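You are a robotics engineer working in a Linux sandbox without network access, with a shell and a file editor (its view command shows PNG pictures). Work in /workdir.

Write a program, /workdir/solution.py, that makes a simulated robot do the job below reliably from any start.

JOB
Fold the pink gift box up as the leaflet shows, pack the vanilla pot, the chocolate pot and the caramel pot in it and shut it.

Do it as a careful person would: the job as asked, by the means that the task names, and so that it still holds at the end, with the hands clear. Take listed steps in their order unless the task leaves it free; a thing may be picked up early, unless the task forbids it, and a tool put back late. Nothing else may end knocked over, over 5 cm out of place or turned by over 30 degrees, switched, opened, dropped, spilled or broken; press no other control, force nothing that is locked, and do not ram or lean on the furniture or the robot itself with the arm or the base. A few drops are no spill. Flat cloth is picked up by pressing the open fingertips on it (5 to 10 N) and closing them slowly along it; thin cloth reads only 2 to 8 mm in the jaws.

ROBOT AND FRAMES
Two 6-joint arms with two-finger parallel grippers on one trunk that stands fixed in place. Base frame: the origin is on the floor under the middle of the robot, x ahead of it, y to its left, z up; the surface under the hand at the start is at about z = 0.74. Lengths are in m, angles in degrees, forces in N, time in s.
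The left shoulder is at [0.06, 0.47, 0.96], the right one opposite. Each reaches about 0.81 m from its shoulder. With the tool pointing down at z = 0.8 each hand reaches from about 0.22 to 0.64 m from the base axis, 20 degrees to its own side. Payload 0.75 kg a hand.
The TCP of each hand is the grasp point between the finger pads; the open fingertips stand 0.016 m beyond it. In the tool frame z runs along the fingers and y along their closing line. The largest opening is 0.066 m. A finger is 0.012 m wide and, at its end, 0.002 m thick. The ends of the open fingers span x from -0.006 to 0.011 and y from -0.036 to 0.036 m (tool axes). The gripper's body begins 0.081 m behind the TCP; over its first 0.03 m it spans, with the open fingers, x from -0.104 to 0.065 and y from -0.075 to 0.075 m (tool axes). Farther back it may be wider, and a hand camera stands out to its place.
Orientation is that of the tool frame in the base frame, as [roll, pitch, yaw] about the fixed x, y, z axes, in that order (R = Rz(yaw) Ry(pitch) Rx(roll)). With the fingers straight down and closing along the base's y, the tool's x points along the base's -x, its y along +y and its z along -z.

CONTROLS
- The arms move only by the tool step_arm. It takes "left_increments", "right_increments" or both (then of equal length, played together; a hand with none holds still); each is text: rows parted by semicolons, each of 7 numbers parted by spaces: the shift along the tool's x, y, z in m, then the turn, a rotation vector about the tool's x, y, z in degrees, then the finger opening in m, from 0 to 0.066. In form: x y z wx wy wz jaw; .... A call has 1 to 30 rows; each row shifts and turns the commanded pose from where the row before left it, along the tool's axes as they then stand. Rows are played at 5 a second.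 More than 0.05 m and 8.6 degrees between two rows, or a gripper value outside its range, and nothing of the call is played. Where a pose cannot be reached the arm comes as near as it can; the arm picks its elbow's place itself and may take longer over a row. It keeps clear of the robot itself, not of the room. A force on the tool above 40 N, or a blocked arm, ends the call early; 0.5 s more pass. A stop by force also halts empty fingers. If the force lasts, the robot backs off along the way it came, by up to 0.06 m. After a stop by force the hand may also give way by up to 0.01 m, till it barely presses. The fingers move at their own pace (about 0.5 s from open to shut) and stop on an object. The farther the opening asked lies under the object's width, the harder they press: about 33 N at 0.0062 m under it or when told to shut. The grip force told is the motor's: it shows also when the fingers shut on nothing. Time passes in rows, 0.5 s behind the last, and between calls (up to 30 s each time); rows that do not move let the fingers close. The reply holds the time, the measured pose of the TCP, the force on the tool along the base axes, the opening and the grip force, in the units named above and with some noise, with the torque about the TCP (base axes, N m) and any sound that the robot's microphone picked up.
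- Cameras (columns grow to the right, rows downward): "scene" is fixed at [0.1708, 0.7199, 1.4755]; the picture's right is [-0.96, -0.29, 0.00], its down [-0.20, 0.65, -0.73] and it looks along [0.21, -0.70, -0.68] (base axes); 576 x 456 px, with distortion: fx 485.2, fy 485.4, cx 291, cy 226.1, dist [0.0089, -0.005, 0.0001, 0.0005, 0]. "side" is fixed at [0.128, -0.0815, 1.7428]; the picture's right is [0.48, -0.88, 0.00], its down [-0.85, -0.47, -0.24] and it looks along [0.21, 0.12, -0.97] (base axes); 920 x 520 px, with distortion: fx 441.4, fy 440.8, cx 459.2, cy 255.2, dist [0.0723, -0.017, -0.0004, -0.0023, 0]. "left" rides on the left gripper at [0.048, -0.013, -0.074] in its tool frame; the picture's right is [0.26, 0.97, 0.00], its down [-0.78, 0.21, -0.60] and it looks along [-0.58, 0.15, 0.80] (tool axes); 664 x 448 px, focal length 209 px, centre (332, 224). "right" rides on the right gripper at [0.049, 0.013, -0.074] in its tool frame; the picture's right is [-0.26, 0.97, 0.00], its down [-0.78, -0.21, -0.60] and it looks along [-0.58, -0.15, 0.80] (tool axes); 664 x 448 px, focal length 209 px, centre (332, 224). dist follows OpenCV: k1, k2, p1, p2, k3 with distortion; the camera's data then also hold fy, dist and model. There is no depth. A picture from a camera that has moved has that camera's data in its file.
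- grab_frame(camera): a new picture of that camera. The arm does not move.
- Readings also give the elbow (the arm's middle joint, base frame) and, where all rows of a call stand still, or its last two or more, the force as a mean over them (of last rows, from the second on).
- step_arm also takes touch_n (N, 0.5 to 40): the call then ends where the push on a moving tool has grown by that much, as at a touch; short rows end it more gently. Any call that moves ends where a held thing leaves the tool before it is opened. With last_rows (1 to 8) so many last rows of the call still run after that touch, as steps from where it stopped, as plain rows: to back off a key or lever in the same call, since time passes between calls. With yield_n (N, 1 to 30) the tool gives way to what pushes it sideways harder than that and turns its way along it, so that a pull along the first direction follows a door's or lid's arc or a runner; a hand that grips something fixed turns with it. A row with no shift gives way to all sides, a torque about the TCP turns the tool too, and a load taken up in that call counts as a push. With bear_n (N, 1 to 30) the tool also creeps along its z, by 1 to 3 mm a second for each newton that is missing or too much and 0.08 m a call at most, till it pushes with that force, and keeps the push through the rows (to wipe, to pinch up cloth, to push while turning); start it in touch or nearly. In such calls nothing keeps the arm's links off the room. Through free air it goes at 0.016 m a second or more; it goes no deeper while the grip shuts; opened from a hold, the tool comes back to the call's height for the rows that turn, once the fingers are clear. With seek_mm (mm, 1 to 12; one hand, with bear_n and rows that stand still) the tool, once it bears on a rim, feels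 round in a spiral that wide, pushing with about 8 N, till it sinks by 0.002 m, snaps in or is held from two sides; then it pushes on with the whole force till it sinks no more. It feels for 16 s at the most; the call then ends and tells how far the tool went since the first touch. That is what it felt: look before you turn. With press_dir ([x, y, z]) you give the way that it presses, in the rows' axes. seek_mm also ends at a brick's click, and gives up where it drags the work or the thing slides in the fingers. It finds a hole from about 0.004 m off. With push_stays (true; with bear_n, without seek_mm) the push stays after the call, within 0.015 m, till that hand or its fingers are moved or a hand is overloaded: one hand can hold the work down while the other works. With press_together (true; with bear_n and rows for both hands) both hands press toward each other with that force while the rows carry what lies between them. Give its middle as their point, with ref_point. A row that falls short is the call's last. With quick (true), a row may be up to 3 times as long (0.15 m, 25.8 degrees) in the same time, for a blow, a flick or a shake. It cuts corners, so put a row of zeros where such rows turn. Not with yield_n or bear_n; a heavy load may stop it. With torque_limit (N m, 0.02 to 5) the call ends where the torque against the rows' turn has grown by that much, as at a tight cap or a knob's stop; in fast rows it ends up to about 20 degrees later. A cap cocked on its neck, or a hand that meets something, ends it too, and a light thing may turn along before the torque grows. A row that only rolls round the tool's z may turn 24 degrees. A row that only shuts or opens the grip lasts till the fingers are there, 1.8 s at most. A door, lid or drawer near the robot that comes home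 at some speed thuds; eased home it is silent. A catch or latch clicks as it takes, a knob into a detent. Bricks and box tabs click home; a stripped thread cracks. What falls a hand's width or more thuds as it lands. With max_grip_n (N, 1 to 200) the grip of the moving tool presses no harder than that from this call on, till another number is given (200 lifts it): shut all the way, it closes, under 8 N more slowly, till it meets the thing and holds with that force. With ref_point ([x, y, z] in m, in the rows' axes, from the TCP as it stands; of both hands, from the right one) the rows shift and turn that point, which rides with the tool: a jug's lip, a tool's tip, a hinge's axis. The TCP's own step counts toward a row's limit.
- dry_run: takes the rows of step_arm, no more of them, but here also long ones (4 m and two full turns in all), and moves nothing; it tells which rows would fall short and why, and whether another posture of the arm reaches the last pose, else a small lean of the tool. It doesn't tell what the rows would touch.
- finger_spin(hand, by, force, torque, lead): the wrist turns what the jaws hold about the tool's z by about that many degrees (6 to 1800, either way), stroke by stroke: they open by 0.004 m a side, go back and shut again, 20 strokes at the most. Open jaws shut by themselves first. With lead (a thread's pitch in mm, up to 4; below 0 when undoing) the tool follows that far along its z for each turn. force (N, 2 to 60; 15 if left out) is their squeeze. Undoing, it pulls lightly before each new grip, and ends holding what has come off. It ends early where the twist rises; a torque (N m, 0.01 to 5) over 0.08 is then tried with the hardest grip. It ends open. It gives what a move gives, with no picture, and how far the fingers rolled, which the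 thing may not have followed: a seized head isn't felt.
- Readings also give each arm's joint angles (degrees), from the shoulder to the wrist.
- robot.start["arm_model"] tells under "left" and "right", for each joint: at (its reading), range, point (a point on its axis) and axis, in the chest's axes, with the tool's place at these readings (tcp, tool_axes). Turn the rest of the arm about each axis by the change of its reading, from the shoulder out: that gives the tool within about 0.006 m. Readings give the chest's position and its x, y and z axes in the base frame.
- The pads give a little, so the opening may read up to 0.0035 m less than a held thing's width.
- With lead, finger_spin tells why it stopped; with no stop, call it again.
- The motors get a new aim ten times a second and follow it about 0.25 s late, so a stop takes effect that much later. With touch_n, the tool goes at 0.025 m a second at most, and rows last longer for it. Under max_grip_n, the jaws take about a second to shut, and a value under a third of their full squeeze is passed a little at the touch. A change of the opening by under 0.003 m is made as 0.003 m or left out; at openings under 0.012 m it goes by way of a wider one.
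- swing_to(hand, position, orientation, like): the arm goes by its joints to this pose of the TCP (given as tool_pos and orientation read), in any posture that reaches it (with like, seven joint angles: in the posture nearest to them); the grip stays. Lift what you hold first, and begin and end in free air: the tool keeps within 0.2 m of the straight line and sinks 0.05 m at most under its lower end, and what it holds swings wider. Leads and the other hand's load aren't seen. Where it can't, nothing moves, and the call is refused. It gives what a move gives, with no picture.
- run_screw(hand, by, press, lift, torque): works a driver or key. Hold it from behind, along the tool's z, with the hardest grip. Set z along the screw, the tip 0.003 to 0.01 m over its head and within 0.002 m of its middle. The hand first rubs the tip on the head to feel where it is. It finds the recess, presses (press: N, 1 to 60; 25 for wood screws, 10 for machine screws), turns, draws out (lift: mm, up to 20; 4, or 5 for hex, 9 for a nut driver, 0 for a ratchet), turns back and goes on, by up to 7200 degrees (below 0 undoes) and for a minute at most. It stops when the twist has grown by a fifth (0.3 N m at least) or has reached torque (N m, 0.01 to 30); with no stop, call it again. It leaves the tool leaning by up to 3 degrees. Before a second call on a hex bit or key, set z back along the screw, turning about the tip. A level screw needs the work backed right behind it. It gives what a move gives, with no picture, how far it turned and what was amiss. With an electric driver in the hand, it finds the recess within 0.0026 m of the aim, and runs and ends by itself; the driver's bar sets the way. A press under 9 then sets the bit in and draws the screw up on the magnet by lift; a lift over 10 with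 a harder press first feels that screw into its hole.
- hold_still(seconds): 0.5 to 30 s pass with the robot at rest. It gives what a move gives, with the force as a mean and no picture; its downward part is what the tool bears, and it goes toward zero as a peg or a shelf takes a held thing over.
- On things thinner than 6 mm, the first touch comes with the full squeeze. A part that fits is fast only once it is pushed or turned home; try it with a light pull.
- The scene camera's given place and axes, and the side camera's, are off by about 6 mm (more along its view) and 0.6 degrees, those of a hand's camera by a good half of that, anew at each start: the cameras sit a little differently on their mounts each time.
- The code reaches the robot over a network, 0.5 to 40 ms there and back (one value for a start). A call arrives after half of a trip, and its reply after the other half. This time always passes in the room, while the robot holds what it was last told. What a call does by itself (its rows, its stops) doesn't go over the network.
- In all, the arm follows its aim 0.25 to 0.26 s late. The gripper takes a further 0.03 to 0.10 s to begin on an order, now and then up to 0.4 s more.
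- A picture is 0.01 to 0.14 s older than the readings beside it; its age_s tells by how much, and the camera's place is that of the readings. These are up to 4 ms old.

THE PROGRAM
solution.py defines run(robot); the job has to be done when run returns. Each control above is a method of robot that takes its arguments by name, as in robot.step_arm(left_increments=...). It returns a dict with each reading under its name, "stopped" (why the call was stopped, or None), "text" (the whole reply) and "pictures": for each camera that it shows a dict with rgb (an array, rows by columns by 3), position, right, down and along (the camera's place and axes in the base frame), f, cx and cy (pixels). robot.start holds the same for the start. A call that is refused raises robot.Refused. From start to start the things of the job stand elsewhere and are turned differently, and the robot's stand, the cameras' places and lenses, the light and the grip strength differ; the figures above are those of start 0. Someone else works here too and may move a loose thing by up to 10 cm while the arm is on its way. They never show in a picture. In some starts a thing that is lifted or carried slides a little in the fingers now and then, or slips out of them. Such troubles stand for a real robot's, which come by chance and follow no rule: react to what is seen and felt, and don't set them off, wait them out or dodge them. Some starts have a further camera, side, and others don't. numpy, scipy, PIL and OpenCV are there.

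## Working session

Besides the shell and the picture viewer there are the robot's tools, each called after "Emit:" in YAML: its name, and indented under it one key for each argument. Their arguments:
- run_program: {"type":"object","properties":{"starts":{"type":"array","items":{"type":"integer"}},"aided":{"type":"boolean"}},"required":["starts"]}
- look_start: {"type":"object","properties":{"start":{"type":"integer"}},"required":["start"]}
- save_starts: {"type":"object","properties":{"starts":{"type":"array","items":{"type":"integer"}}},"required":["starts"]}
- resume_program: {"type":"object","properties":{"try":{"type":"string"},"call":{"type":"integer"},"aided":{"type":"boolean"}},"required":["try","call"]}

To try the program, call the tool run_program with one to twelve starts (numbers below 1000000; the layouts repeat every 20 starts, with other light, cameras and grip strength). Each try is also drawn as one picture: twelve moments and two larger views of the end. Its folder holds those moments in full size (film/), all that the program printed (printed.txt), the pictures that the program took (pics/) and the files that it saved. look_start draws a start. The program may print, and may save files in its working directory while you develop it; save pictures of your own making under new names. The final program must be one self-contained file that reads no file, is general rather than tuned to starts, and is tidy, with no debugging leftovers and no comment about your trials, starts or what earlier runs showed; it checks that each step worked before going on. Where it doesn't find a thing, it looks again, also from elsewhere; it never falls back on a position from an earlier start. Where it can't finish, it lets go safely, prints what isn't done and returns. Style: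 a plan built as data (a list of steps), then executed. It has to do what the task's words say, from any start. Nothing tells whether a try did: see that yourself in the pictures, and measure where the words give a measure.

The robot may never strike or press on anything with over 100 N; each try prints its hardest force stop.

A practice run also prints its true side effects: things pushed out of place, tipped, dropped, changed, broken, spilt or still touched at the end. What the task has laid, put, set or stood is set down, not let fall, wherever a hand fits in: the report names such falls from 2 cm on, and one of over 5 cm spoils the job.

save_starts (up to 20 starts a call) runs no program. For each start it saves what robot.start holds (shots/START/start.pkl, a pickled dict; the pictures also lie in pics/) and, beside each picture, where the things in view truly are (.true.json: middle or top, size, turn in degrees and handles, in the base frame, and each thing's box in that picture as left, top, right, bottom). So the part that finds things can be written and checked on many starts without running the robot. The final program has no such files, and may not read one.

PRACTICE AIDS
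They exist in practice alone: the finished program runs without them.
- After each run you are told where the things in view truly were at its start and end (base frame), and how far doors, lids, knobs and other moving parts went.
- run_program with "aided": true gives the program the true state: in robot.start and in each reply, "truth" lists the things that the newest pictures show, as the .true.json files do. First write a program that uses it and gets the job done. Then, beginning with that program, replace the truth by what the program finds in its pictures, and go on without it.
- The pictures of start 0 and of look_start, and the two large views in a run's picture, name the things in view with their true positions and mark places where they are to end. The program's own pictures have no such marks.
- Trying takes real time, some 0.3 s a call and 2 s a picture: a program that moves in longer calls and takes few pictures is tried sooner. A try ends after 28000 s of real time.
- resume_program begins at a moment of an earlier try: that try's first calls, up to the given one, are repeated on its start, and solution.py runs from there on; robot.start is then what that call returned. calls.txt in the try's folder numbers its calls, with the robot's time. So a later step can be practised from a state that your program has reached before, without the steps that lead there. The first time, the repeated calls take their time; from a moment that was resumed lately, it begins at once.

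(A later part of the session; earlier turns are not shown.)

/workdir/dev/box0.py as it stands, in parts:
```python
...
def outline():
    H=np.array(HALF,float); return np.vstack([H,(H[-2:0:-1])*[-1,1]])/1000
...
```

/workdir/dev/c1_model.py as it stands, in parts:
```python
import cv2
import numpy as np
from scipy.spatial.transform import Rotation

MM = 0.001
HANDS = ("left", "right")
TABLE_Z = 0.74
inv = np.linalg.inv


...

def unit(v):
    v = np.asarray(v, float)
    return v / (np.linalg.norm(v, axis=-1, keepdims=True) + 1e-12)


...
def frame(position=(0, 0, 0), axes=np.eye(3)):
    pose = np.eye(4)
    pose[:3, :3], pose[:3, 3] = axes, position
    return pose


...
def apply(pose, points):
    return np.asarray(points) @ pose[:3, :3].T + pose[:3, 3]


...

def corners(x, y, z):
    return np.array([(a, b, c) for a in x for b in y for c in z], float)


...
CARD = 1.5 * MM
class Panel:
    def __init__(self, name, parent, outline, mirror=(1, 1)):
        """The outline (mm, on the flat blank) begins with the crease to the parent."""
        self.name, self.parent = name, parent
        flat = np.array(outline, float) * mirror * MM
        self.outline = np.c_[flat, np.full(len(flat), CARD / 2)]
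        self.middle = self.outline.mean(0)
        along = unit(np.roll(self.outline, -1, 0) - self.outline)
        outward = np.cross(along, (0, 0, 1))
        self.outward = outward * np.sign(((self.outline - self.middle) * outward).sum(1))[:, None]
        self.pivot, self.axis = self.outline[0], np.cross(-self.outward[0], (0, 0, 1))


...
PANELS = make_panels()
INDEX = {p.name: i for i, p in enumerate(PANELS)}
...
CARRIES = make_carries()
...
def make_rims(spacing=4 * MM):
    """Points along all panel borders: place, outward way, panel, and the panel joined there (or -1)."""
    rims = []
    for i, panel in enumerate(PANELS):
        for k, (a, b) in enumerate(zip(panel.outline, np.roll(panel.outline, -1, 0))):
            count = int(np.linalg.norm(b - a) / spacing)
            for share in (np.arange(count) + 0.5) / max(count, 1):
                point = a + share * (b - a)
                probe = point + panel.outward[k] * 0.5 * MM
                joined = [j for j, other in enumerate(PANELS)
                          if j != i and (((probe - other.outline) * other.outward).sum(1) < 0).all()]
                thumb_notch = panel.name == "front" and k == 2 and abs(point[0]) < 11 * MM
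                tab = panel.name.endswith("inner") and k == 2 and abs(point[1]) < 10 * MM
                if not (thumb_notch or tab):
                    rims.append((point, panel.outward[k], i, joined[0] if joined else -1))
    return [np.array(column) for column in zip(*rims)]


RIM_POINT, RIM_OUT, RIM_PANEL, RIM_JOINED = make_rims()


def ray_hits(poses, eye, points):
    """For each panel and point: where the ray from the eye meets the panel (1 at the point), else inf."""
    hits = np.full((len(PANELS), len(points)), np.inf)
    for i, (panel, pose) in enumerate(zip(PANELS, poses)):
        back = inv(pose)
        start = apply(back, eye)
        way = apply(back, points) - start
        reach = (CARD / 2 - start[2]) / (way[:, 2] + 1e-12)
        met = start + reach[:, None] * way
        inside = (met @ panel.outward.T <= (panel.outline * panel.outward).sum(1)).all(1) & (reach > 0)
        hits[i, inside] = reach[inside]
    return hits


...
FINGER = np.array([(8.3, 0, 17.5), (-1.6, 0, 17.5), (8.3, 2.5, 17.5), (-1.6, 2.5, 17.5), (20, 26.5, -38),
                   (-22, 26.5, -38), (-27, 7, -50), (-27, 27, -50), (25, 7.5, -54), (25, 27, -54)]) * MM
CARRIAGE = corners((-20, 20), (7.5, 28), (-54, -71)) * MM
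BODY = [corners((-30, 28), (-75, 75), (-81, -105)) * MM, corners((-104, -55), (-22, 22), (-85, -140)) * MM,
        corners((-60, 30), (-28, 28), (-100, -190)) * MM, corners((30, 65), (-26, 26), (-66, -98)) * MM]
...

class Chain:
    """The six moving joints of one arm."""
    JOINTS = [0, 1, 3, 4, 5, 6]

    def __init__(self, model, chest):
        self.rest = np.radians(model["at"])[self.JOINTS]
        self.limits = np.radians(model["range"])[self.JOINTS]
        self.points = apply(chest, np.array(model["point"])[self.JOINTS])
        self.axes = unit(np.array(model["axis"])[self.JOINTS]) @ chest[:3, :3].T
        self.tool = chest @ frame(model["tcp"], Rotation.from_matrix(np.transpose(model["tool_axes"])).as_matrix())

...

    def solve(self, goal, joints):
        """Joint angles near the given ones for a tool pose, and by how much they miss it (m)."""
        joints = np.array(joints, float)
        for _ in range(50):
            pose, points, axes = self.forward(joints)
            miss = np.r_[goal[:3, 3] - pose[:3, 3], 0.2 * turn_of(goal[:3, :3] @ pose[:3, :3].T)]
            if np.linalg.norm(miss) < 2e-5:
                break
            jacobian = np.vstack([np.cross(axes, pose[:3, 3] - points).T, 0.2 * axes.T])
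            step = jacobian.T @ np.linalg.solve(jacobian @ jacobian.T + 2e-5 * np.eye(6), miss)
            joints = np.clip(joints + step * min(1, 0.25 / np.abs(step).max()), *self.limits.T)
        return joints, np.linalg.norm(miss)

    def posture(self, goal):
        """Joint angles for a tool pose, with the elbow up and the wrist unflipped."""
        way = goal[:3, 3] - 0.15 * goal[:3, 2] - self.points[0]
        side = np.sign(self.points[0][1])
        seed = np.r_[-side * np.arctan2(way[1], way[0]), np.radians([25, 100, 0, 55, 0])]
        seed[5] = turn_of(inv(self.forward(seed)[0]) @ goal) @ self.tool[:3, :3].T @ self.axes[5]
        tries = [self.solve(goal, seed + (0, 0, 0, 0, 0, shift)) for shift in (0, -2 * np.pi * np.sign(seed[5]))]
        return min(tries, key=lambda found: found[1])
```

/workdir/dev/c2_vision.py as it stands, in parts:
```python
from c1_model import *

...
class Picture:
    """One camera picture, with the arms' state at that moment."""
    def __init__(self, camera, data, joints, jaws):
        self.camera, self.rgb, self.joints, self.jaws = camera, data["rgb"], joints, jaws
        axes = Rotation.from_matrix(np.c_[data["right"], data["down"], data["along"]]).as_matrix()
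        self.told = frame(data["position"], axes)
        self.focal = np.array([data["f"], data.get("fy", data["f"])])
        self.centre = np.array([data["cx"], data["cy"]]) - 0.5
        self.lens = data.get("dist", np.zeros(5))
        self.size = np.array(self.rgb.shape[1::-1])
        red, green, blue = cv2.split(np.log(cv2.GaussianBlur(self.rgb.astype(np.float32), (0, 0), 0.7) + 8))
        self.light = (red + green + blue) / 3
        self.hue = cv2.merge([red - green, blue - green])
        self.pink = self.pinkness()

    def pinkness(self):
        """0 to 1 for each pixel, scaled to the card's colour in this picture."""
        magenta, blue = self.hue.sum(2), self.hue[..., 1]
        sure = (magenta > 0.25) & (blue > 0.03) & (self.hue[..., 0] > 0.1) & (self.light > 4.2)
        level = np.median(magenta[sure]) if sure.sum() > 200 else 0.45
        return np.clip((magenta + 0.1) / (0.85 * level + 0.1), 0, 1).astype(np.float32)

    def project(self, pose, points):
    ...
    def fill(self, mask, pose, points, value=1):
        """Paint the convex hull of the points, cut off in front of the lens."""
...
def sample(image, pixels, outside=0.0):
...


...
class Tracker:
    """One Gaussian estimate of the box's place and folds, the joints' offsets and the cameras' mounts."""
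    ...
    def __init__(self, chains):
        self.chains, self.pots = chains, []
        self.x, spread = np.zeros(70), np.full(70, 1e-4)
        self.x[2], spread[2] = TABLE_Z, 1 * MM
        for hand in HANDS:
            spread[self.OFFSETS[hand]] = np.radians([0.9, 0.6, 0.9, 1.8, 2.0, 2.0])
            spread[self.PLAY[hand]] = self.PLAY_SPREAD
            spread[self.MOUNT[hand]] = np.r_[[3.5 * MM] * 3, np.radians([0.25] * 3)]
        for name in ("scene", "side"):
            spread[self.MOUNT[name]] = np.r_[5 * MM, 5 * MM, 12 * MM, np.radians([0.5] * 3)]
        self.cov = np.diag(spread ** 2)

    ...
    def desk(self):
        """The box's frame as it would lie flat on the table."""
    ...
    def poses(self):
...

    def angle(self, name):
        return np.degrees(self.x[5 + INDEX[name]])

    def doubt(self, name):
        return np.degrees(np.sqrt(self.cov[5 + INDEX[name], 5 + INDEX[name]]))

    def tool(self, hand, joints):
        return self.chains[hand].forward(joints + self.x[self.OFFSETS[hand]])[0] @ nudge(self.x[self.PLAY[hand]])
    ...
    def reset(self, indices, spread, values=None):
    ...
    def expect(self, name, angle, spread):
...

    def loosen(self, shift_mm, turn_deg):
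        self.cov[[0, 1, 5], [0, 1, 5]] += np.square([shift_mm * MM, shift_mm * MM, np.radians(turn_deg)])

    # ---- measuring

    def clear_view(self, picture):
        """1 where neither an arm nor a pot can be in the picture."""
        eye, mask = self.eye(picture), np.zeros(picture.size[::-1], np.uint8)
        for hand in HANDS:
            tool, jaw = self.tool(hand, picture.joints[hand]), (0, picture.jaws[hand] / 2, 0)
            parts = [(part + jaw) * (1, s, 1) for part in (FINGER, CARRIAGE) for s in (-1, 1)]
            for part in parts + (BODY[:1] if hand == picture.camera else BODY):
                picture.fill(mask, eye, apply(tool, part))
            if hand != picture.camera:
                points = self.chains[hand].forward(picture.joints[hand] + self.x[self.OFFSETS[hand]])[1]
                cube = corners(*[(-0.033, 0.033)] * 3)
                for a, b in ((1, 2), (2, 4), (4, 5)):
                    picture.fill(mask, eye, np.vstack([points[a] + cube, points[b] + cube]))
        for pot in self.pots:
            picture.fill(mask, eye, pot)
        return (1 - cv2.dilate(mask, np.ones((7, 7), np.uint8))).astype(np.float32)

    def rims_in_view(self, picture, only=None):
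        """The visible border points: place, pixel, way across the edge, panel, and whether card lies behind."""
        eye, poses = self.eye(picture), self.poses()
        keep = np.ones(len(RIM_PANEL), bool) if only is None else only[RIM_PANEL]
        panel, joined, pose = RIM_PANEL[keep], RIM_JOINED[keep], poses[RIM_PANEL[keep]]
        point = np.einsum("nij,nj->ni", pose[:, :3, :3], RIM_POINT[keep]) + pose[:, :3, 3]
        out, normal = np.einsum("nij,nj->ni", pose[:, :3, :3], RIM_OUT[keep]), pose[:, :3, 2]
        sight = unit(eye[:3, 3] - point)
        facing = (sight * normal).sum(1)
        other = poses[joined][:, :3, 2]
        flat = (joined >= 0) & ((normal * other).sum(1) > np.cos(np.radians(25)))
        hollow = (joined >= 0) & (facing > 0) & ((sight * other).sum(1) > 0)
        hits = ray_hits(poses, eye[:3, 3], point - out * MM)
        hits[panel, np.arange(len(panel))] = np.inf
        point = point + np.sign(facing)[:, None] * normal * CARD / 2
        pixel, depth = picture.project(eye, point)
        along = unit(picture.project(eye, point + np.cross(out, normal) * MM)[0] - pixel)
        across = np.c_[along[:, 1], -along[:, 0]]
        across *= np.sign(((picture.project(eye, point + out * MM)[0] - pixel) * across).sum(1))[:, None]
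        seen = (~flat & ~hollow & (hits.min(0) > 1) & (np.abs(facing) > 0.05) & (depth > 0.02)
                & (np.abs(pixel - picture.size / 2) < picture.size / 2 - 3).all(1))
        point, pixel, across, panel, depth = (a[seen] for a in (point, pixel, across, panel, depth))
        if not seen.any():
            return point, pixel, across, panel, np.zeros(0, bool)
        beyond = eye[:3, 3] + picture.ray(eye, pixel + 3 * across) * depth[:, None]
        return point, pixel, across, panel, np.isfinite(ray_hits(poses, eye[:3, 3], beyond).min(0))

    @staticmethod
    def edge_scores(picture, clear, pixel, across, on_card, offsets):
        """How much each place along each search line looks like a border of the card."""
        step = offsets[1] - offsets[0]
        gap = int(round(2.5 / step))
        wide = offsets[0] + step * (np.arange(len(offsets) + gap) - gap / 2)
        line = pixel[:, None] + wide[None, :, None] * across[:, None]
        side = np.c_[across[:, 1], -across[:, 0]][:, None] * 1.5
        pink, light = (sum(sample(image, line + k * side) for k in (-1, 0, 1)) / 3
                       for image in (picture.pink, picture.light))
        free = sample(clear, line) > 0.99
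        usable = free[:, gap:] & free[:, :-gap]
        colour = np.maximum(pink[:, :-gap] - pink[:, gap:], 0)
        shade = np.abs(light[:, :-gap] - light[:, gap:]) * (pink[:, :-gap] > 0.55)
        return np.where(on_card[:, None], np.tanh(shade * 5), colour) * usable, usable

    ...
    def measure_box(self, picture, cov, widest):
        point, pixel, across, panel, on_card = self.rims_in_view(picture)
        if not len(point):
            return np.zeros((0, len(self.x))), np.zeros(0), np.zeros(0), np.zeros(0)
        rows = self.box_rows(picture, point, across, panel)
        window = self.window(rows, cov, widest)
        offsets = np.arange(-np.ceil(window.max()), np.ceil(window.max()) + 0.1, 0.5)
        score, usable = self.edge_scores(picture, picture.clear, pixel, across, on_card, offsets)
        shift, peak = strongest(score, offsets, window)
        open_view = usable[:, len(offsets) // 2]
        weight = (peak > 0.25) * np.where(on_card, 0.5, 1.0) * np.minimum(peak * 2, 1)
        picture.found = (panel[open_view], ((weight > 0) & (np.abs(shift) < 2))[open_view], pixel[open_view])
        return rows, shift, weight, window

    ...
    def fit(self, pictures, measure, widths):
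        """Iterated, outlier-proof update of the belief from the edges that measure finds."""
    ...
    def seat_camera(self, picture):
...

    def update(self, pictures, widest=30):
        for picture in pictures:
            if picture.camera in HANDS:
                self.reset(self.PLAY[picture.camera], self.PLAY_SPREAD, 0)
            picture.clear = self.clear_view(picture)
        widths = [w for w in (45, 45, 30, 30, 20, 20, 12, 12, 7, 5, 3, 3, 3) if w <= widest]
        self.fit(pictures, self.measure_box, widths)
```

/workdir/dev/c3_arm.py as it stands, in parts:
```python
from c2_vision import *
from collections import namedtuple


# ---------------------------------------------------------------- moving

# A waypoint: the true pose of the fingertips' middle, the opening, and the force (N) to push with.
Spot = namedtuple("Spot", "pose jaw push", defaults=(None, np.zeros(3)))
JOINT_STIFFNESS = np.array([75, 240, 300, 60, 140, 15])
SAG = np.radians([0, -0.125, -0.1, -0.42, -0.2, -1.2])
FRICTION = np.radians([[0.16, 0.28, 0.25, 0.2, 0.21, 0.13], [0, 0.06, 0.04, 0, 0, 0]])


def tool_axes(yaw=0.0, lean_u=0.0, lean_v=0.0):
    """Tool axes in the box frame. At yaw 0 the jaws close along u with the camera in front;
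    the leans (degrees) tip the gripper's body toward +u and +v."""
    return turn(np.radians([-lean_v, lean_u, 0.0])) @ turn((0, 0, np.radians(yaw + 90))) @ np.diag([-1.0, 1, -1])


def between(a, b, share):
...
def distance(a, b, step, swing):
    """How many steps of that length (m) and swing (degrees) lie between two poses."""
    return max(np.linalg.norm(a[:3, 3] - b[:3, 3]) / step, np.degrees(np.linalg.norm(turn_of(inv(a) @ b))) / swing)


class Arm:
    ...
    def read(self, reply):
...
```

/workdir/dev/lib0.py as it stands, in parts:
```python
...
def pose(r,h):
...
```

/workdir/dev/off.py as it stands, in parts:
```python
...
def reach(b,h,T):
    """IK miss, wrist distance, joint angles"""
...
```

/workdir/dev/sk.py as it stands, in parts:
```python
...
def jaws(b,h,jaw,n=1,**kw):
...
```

View /workdir/dev/t.png

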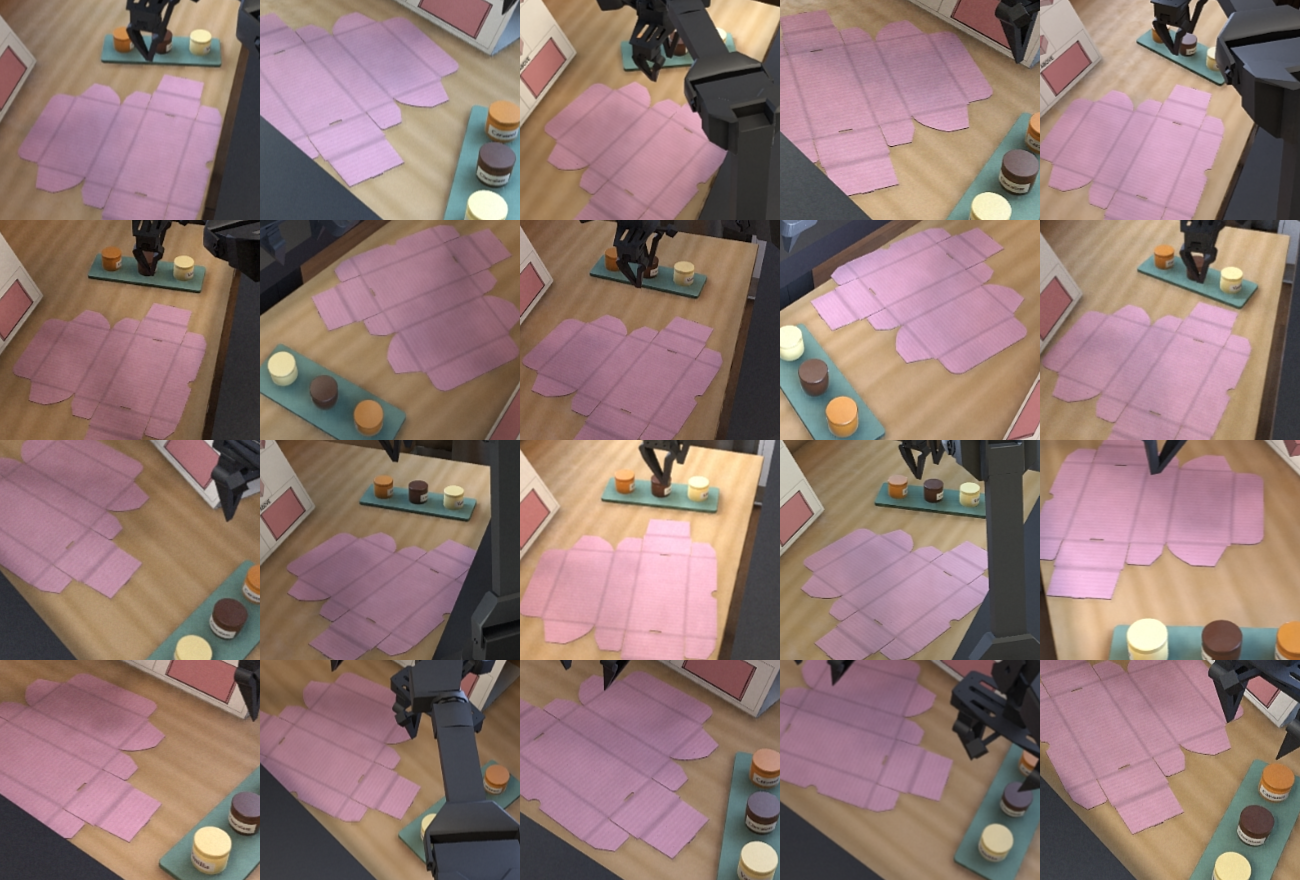

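```bash
cd /workdir; mkdir -p src; cp dev/c1_model.py src/p1_model.py; cp dev/c2_vision.py src/p2_vision.py; cp dev/c3_arm.py src/p3_arm.py; cd src
python - <<'EOF'
import re
s=open('p1_model.py').read()
s=s.replace('''import cv2
import numpy as np
from scipy.spatial.transform import Rotation

MM = 0.001
HANDS = ("left", "right")
TABLE_Z = 0.74
inv = np.linalg.inv
''','''from collections import namedtuple

import cv2
import numpy as np
from scipy.spatial import ConvexHull
from scipy.spatial.transform import Rotation

MM = 0.001
HANDS = LEFT, RIGHT = "left", "right"
SIDE = {LEFT: -1, RIGHT: 1}
TABLE_Z = 0.74
U, V, W = np.eye(3)
inv, norm = np.linalg.inv, np.linalg.norm


class Trouble(Exception):
    """A move or a look did not go as planned."""
''')
s=s.replace('np.linalg.norm(','norm(')
s=s.replace('''def unit(v):''','''def cos(degrees):
    return np.cos(np.radians(degrees))


def sin(degrees):
    return np.sin(np.radians(degrees))


def ramp(first, last, stride):
    """Values after the first up to the last, at most a stride apart."""
    return np.linspace(first, last, int(np.max(np.abs(np.subtract(last, first))) / stride) + 2)[1:]


def unit(v):''')
s=s.replace('''def corners(x, y, z):
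    return np.array([(a, b, c) for a in x for b in y for c in z], float)
''','''def lattice(*values):
    return np.stack(np.meshgrid(*values, indexing="ij"), -1).reshape(-1, len(values)).astype(float)
''').replace('corners(','lattice(')
s=s.replace('''        self.pivot, self.axis = self.outline[0], np.cross(-self.outward[0], (0, 0, 1))
''','''        self.pivot, self.axis = self.outline[0], np.cross(-self.outward[0], W)

    def covers(self, points):
        return (points @ self.outward.T <= (self.outline * self.outward).sum(1)).all(-1)
''').replace('np.cross(along, (0, 0, 1))','np.cross(along, W)')
s=s.replace('''                joined = [j for j, other in enumerate(PANELS)
                          if j != i and (((probe - other.outline) * other.outward).sum(1) < 0).all()]
''','''                joined = [j for j, other in enumerate(PANELS) if j != i and other.covers(probe)]
''')
s=s.replace('''RIM_POINT, RIM_OUT, RIM_PANEL, RIM_JOINED = make_rims()
''','''def make_faces(spacing=7 * MM):
    """Points spread over the blank, and the panel of each."""
    steps = np.arange(-40, 40) * spacing
    points = lattice(steps, steps, [CARD / 2])
    owners = np.array([panel.covers(points) for panel in PANELS])
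    return points[owners.any(0)], owners.argmax(0)[owners.any(0)]


RIM_POINT, RIM_OUT, RIM_PANEL, RIM_JOINED = make_rims()
FACE_POINT, FACE_PANEL = make_faces()


def folded(poses, points, panels):
    """Where points of the flat blank lie when its panels have these poses."""
    return np.einsum("nij,nj->ni", poses[panels, :3, :3], points) + poses[panels, :3, 3]
''')
s=s.replace('''        met = start + reach[:, None] * way
        inside = (met @ panel.outward.T <= (panel.outline * panel.outward).sum(1)).all(1) & (reach > 0)
        hits[i, inside] = reach[inside]
    return hits
''','''        inside = panel.covers(start + reach[:, None] * way) & (reach > 0)
        hits[i, inside] = reach[inside]
    return hits


# ---------------------------------------------------------------- the pots

POT_RADIUS, POT_HEIGHT, BOARD_HEIGHT = 24.5 * MM, 43 * MM, 10 * MM
RING = np.c_[cos(np.arange(0, 360, 15)), sin(np.arange(0, 360, 15)), np.zeros(24)]
POT_SKIN = np.vstack([RING * POT_RADIUS, RING * POT_RADIUS / 2, RING * POT_RADIUS - POT_HEIGHT * W])
''')
s=s.replace('''

class Chain:''','''JAW_PLANES = [ConvexHull(part).equations for part in (FINGER, CARRIAGE)]
BODY_PLANES = [np.unique(ConvexHull(part).equations.round(6), axis=0) for part in BODY]
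NEAREST_X = 0.175


def hand_parts(jaw):
    """The hand's convex parts in the tool frame: two fingers, their carriages, then the body."""
    return [(part + (0, jaw / 2, 0)) * (1, s, 1) for part in (FINGER, CARRIAGE) for s in (-1, 1)] + BODY


def clearance(tool, jaw, points):
    """The least gap between a hand and these points, the table or the robot's own base."""
    local = apply(inv(tool), points)
    beside = np.c_[local[:, 0], np.abs(local[:, 1]) - jaw / 2, local[:, 2]]
    pairs = [(beside, planes) for planes in JAW_PLANES] + [(local, planes) for planes in BODY_PLANES]
    lowest = apply(tool, np.vstack(hand_parts(jaw))).min(0)
    return min(lowest[0] - NEAREST_X, lowest[2] - TABLE_Z,
               *((planes[:, :3] @ near.T + planes[:, 3:]).max(0).min() for near, planes in pairs))


class Chain:''')
s=s.replace('''        self.limits = np.radians(model["range"])[self.JOINTS]
''','''        self.limits = np.radians(model["range"])[self.JOINTS]
        self.safe_limits = self.limits + np.radians([3, -3])
        self.safe_limits[[2, 4], 0] = np.radians([22, 6])
''')
s=s.replace('''    def solve(self, goal, joints):
        """Joint angles near the given ones for a tool pose, and by how much they miss it (m)."""
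        joints = np.array(joints, float)
''','''    def solve(self, goal, joints, safe=False):
        """Joint angles near the given ones for a tool pose, and by how much they miss it (m).
        Safe ones keep off the joints' ends, the stretched elbow and the straight wrist."""
        joints, limits = np.array(joints, float), self.safe_limits if safe else self.limits
''').replace('*self.limits.T)','*limits.T)')
s=s.replace('''self.solve(goal, seed + (0, 0, 0, 0, 0, shift)) for shift in (0, -2 * np.pi * np.sign(seed[5]))]
        return min(tries, key=lambda found: found[1])''','''self.solve(goal, seed + (0, 0, 0, 0, 0, shift), True) for shift in (0, -2 * np.pi * np.sign(seed[5]))]
        return min(tries, key=lambda found: found[1])[0]''')
open('p1_model.py','w').write(s)

s=open('p2_vision.py').read().replace('c1_model','p1_model').replace('corners(','lattice(')
s=s.replace('''        self.pink = self.pinkness()
''','''        self.pink = self.pinkness()
        self.colour = cv2.merge([self.light, red - green, blue - green])
        self.clear, self.matches = None, np.zeros(0, bool)
''')
s=s.replace('self.chains, self.pots = chains, []','self.chains, self.pots = chains, {}')
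s=s.replace('''    def angle(self, name):''','''    def faces(self):
        return folded(self.poses(), FACE_POINT, FACE_PANEL)

    def angle(self, name):''')
s=s.replace('''    def doubt(self, name):
        return np.degrees(np.sqrt(self.cov[5 + INDEX[name], 5 + INDEX[name]]))

''','')
s=s.replace('''    def loosen(self, shift_mm, turn_deg):
        self.cov[[0, 1, 5], [0, 1, 5]] += np.square([shift_mm * MM, shift_mm * MM, np.radians(turn_deg)])
''','''    def loosen(self, shift):
        """The box may have slid by about that much (m), and its folds may have crept."""
        self.cov[[0, 1, 5], [0, 1, 5]] += np.square([shift, shift, shift / 0.12])
        self.cov[self.FOLDS, self.FOLDS] += np.radians(1.2) ** 2
''')
s=s.replace('''    def clear_view(self, picture):
        """1 where neither an arm nor a pot can be in the picture."""
        eye, mask = self.eye(picture), np.zeros(picture.size[::-1], np.uint8)
        for hand in HANDS:
            tool, jaw = self.tool(hand, picture.joints[hand]), (0, picture.jaws[hand] / 2, 0)
            parts = [(part + jaw) * (1, s, 1) for part in (FINGER, CARRIAGE) for s in (-1, 1)]
            for part in parts + (BODY[:1] if hand == picture.camera else BODY):
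''','''    def clear_view(self, picture, pots=()):
        """1 where neither an arm nor one of these pots can be in the picture."""
        eye, mask = self.eye(picture), np.zeros(picture.size[::-1], np.uint8)
        for hand in HANDS:
            tool, parts = self.tool(hand, picture.joints[hand]), hand_parts(picture.jaws[hand])
            for part in parts[:5] if hand == picture.camera else parts:
''')
s=s.replace('''        for pot in self.pots:
            picture.fill(mask, eye, pot)
''','''        for cap in pots:
            picture.fill(mask, eye, cap + POT_SKIN)
''')
s=s.replace('''        point = np.einsum("nij,nj->ni", pose[:, :3, :3], RIM_POINT[keep]) + pose[:, :3, 3]
''','''        point = folded(poses, RIM_POINT[keep], panel)
''')
s=s.replace('''    def edge_scores(picture, clear, pixel,''','''    def edge_scores(picture, pixel,''').replace('free = sample(clear, line)','free = sample(picture.clear, line)').replace('self.edge_scores(picture, picture.clear, pixel','self.edge_scores(picture, pixel')
s=s.replace('''        open_view = usable[:, len(offsets) // 2]
''','').replace('''        picture.found = (panel[open_view], ((weight > 0) & (np.abs(shift) < 2))[open_view], pixel[open_view])
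''','''        picture.matches = ((weight > 0) & (np.abs(shift) < 2))[usable[:, len(offsets) // 2] & ~on_card]
''')
s=s[:s.index('    def update(self')]+'''    def update(self, pictures, widest=30):
        """Fit the belief to the pictures. Gives the share of the box's outline that is where it is believed."""
        for picture in pictures:
            if picture.camera in HANDS:
                self.reset(self.PLAY[picture.camera], self.PLAY_SPREAD, 0)
            picture.clear = self.clear_view(picture, self.pots.values())
        widths = [w for w in (45, 45, 30, 30, 20, 20, 12, 12, 7, 5, 3, 3, 3) if w <= widest]
        self.fit(pictures, self.measure_box, widths)
        matches = np.concatenate([picture.matches for picture in pictures])
        return matches.sum() / (len(matches) + 3)

    # ---- searching

    def search_box(self, pictures):
        """Put the box, folded as believed, where on the table it covers the most pink."""
        shape = apply(inv(self.desk()), self.faces())[::13]
        views = [(p, self.eye(p), (2 * p.pink - 1.1) * self.clear_view(p)) for p in pictures]
        places = lattice(np.arange(0.18, 0.56, 0.02), np.arange(-0.2, 0.42, 0.02), np.radians(np.arange(-180, 1, 10)))
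        for fine in (7 * MM, 3 * MM, 0):
            x, y, yaw = places.T[..., None]
            points = np.stack([x + np.cos(yaw) * shape[:, 0] - np.sin(yaw) * shape[:, 1],
                               y + np.sin(yaw) * shape[:, 0] + np.cos(yaw) * shape[:, 1],
                               0 * x + TABLE_Z + shape[:, 2]], -1)
            cover = sum(sample(worth, picture.project(eye, points)[0]).sum(1) for picture, eye, worth in views)
            best = places[cover.argmax()]
            places = best + lattice(*[range(-4, 5)] * 3) * (fine, fine, fine / 0.12)
        self.reset([0, 1, 5], [8 * MM, 8 * MM, np.radians(3)], best)

    def fold_score(self, picture, group):
        """How well a group of panels fits the picture: borders that are there, less card that is not."""
        pixel, depth = picture.project(self.eye(picture), self.faces()[group[FACE_PANEL]])
        missing = (sample(picture.pink, pixel) < 0.4) * sample(picture.clear, pixel)
        score = -0.5 * missing[depth > 0.02].sum()
        _, pixel, across, _, on_card = self.rims_in_view(picture, group)
        if len(pixel):
            edges, usable = self.edge_scores(picture, pixel, across, on_card, np.arange(-2.5, 2.6, 0.5))
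            score += ((edges.max(1) - 0.3) * usable.all(1)).sum()
        return score

    def search_folds(self, pictures, likely):
        """Find folds that were just worked on: each lies about between its former and its likely angle."""
        former = {name: self.angle(name) for name in likely}
        for name, angle in likely.items():
            self.expect(name, angle, 5)
        for picture in pictures:
            picture.clear = self.clear_view(picture, self.pots.values())
        for name in sorted(likely, key=INDEX.get):
            group = CARRIES[INDEX[name]].copy()
            for other in likely:
                if other != name and group[INDEX[other]]:
                    group &= ~CARRIES[INDEX[other]]
            low, high = sorted((former[name], likely[name]))
            angles, scores = np.arange(low - 15, high + 16, 2), []
            for angle in angles:
                self.expect(name, angle, 3)
                scores.append(sum(self.fold_score(picture, group) for picture in pictures))
            prior = 3 * np.log(1 + ((angles - likely[name]) / 8) ** 2)
            self.expect(name, angles[np.argmax(scores - prior)], 3)

    def caps_in(self, picture, middle, reach):
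        """Round, evenly coloured pot caps around a point and at its height: (score, place, colour)."""
        steps = np.arange(-reach - 0.03, reach + 0.03, MM)
        points = middle + lattice(steps, steps, [0]).reshape(len(steps), len(steps), 3)
        pixel, depth = picture.project(self.eye(picture), points)
        colour, clear = sample(picture.colour, pixel), sample(self.clear_view(picture), pixel) * (depth > 0.02)
        own = cv2.blur(colour, (15, 15))

        def beside(image, way):
            return cv2.warpAffine(image, np.c_[np.eye(2), -way[1::-1] / MM], clear.shape)

        total, seen = np.zeros((2,) + clear.shape, np.float32)
        for way in RING:
            inner, outer = (beside(colour, way * (POT_RADIUS + gap)) for gap in (-2.5 * MM, 1.5 * MM))
            visible = beside(clear, way * POT_RADIUS).astype(np.float32)
            rim = np.tanh(norm(inner - outer, axis=2) / 0.15)
            total += visible * rim / (1 + (norm(inner - own, axis=2) / 0.2) ** 4)
            seen += visible
        score = cv2.GaussianBlur(total / np.maximum(seen, 18) * clear, (0, 0), 1)
        peaks = (score > 0.4) & (score == cv2.dilate(score, np.ones((25, 25))))
        return [(score[i, j], points[i, j], own[i, j]) for i, j in np.argwhere(peaks)]
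'''
open('p2_vision.py','w').write(s)
EOF
cat > ../dev/v1.py <<'EOF'
import sys,pickle,json,glob,time; sys.path.insert(0,'/workdir/src')
from p2_vision import *
np.set_printoptions(suppress=True,linewidth=200,precision=2)
def load(s):
    st=pickle.load(open(f'/workdir/shots/{s}/start.pkl','rb'))
    chest=frame(st["chest position"],np.transpose(st["chest axes"])); ch={h:Chain(st["arm_model"][h],chest) for h in HANDS}
    J={h:ch[h].solve(frame(st[h+'_tool_pos'],Rotation.from_euler('xyz',st[h+'_orientation'],degrees=True).as_matrix()),np.radians(st[h+'_joint angles'])[Chain.JOINTS])[0] for h in HANDS}
    ps={c:Picture(c,d,J,{h:st[h+'_gripper_width'] for h in HANDS}) for c,d in st['pictures'].items()}
    th={}
    for f in glob.glob(f'/workdir/shots/{s}/pics/*.true.json'):
        t=json.load(open(f)); t=t if isinstance(t,list) else t['things']
        for x in t: th[x['name']]=x
    return Tracker(ch),ps,th
if __name__=='__main__':
  for s in range(20):
    tr,ps,th=load(s); t0=time.time(); ps.pop('side',None)
    for h in HANDS: tr.seat_camera(ps[h])
    tr.search_box(list(ps.values())); b=th['pink gift box']; e=lambda:np.r_[(tr.x[:2]-b['centre'][:2])*1000,np.degrees(tr.x[5])-b['yaw']].round(1)
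    e1=e(); q=tr.update(list(ps.values()),45); t1=time.time()-t0
    out=[]
    for sc,p,c in sorted(tr.caps_in(ps['right'],np.array([.4,-.17,.793]),.17),key=lambda c:-c[0])[:4]:
        n=min((n for n in th if n.endswith(' pot')),key=lambda n:norm(th[n]['centre'][:2]-p[:2])); d=(p[:2]-th[n]['centre'][:2])*1000
        out.append('%.2f %s %d,%d %s'%(sc,n[:3] if norm(d)<20 else '???',*d,c))
    print(s,e1,e(),'q%.2f %.1fs'%(q,t1),*out,sep='|')
EOF
cd ../dev; python v1.py
```

```text
0|[-4.   1.  -5.2]|[ 1.  -0.   0.2]|q0.99 6.1s|0.91 van 2,2 [ 5.28  0.04 -0.23]|0.83 car 1,2 [ 5.08  0.23 -0.11]|0.73 cho 2,1 [4.59 0.12 0.09]|0.49 ??? -8,155 [5.09 0.25 0.18]
1|[ 9.   8.  -0.3]|[-1.2 -0.   0.1]|q0.94 13.0s|0.92 van -1,2 [ 5.57 -0.   -0.  ]|0.77 car -1,1 [ 5.44  0.11 -0.08]|0.64 cho -1,2 [ 5.04 -0.02  0.15]|0.46 ??? -110,130 [5.49 0.13 0.19]
2|[ 4.   2.  -0.2]|[-0.5 -1.4 -0.1]|q0.99 9.4s|0.93 van 1,0 [ 5.45  0.01 -0.15]|0.85 car 1,0 [ 5.23  0.23 -0.13]|0.81 cho 1,0 [4.7  0.16 0.05]|0.50 ??? -51,164 [5.16 0.29 0.08]
3|[-18.  -12.   -3.1]|[-4.4 -1.7  0.3]|q0.93 6.8s|0.94 van 0,-1 [ 5.52  0.01 -0.1 ]|0.79 car -1,0 [ 5.46  0.11 -0.11]|0.74 cho 0,0 [5.09 0.1  0.03]|0.50 ??? -58,155 [5.43 0.21 0.12]
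4|[-15.  -10.   -4.9]|[-5.  -1.3  0.1]|q0.99 6.9s|0.87 van -3,0 [ 5.54 -0.   -0.07]|0.69 cho -4,0 [5.19 0.02 0.13]|0.68 car -6,1 [ 5.47  0.11 -0.03]|0.43 ??? -69,168 [5.42 0.21 0.16]
5|[-15.   15.   -8.3]|[-1.2  1.9 -0.3]|q0.98 7.2s|0.89 van 0,3 [ 5.26  0.12 -0.3 ]|0.79 car 0,3 [ 4.99  0.28 -0.11]|0.70 cho 0,3 [4.51 0.18 0.09]|0.52 ??? -64,201 [5.12 0.31 0.1 ]
6|[ 14.  -6. -12.]|[ 0.7 -3.  -0.5]|q0.98 6.2s|0.91 van 0,0 [ 5.22  0.1  -0.3 ]|0.77 car -1,-1 [ 4.94  0.24 -0.06]|0.72 cho 0,-1 [4.5  0.11 0.12]|0.58 ??? -58,166 [5.03 0.31 0.12]
7|[27.  12.  -2.2]|[8.2 3.6 0.7]|q0.96 11.6s|0.93 van 10,6 [ 5.35  0.08 -0.23]|0.86 cho 12,6 [4.82 0.03 0.19]|0.85 car 14,6 [ 5.16  0.19 -0.  ]|0.44 ??? -63,163 [5.22 0.27 0.17]
8|[ 4.  -0.  -3.2]|[-1.  -1.5  0.6]|q0.98 11.1s|0.95 van 3,0 [ 5.57 -0.    0.  ]|0.82 car 2,0 [ 5.34  0.19 -0.16]|0.80 cho 1,0 [4.73 0.21 0.  ]|0.50 ??? 54,149 [5.45 0.16 0.2 ]
9|[-0.   3.  -5.3]|[-1.1  1.9 -0.5]|q0.99 11.3s|0.92 van 0,3 [ 5.4   0.05 -0.28]|0.74 cho 0,3 [4.91 0.1  0.06]|0.74 car -1,3 [ 5.3   0.22 -0.15]|0.69 ??? -47,153 [5.23 0.26 0.1 ]
10|[-7.  -1.  -1.1]|[-6.3 -1.1  0.4]|q0.94 10.5s|0.94 van -5,1 [ 5.26  0.05 -0.27]|0.84 cho -6,0 [ 4.22  0.29 -0.08]|0.76 car -6,1 [ 4.75  0.37 -0.47]|0.45 ??? -53,162 [5.09 0.24 0.14]
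11|[ 5. -7.  0.]|[-1.2  1.6  0.1]|q0.97 15.5s|0.94 van -1,3 [ 5.43  0.05 -0.25]|0.88 car 1,2 [ 5.24  0.21 -0.09]|0.81 cho 0,3 [4.64 0.16 0.06]|0.60 ??? 25,195 [5.09 0.28 0.13]
12|[ 4.   4.  -4.3]|[-0.5 -0.6 -0.4]|q0.98 15.9s|0.93 van 1,1 [ 5.54 -0.   -0.09]|0.78 car -1,0 [ 5.43  0.13 -0.16]|0.68 cho 0,0 [5.03 0.15 0.03]|0.55 ??? -7,170 [5.45 0.23 0.1 ]
13|[ 6.   2.  -4.3]|[-3.1  0.1 -0.4]|q0.99 14.7s|0.90 van -3,2 [ 5.46  0.01 -0.16]|0.81 cho -2,1 [ 4.97 -0.    0.17]|0.78 car -4,1 [ 5.26  0.15 -0.01]|0.50 ??? -2,202 [5.32 0.23 0.17]
14|[ 4.  -4.  -3.7]|[ 2.3  1.6 -0.2]|q0.97 10.8s|0.94 van 1,2 [ 5.44  0.01 -0.17]|0.87 car 5,1 [ 5.2   0.22 -0.08]|0.81 cho 3,2 [4.61 0.21 0.07]|0.44 ??? 34,176 [5.24 0.27 0.15]
15|[-8.  -1.  -0.7]|[-0.5  0.4 -0.4]|q0.86 6.8s|0.88 van -2,2 [ 5.44  0.06 -0.26]|0.84 cho -2,0 [ 4.36  0.33 -0.12]|0.67 car -2,0 [ 5.    0.32 -0.24]|0.60 ??? -21,182 [5.12 0.31 0.11]
16|[11.  20.  -3.7]|[-1.7  3.1 -0.3]|q0.93 6.9s|0.87 van -5,4 [ 5.42  0.07 -0.27]|0.75 car -8,3 [ 5.13  0.27 -0.1 ]|0.65 cho -6,4 [4.59 0.16 0.12]|0.56 ??? 46,180 [5.19 0.3  0.12]
17|[-16.   -9.   -2.2]|[-5.   1.7  0.1]|q0.99 7.0s|0.95 van -2,1 [ 5.52  0.   -0.14]|0.86 cho -3,2 [ 4.6   0.25 -0.05]|0.54 ??? -60,73 [5.42 0.23 0.17]|0.51 ??? -10,130 [5.35 0.23 0.18]
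18|[ 11.  -11.  -19.3]|[-3.6 -3.9 -0.1]|q0.98 6.3s|0.91 van -2,-2 [ 5.31  0.06 -0.21]|0.75 car -5,-2 [ 5.09  0.22 -0.05]|0.69 cho -3,-2 [4.73 0.04 0.18]|0.59 ??? -42,181 [5.16 0.25 0.17]
19|[15.  11.  -2.7]|[-0.4 -0.6  0.1]|q0.99 6.1s|0.93 van 0,2 [ 5.37  0.11 -0.33]|0.81 cho 0,2 [ 4.34  0.33 -0.06]|0.78 car 1,3 [ 4.86  0.42 -0.44]|0.54 ??? -10,165 [5.19 0.31 0.09]
```

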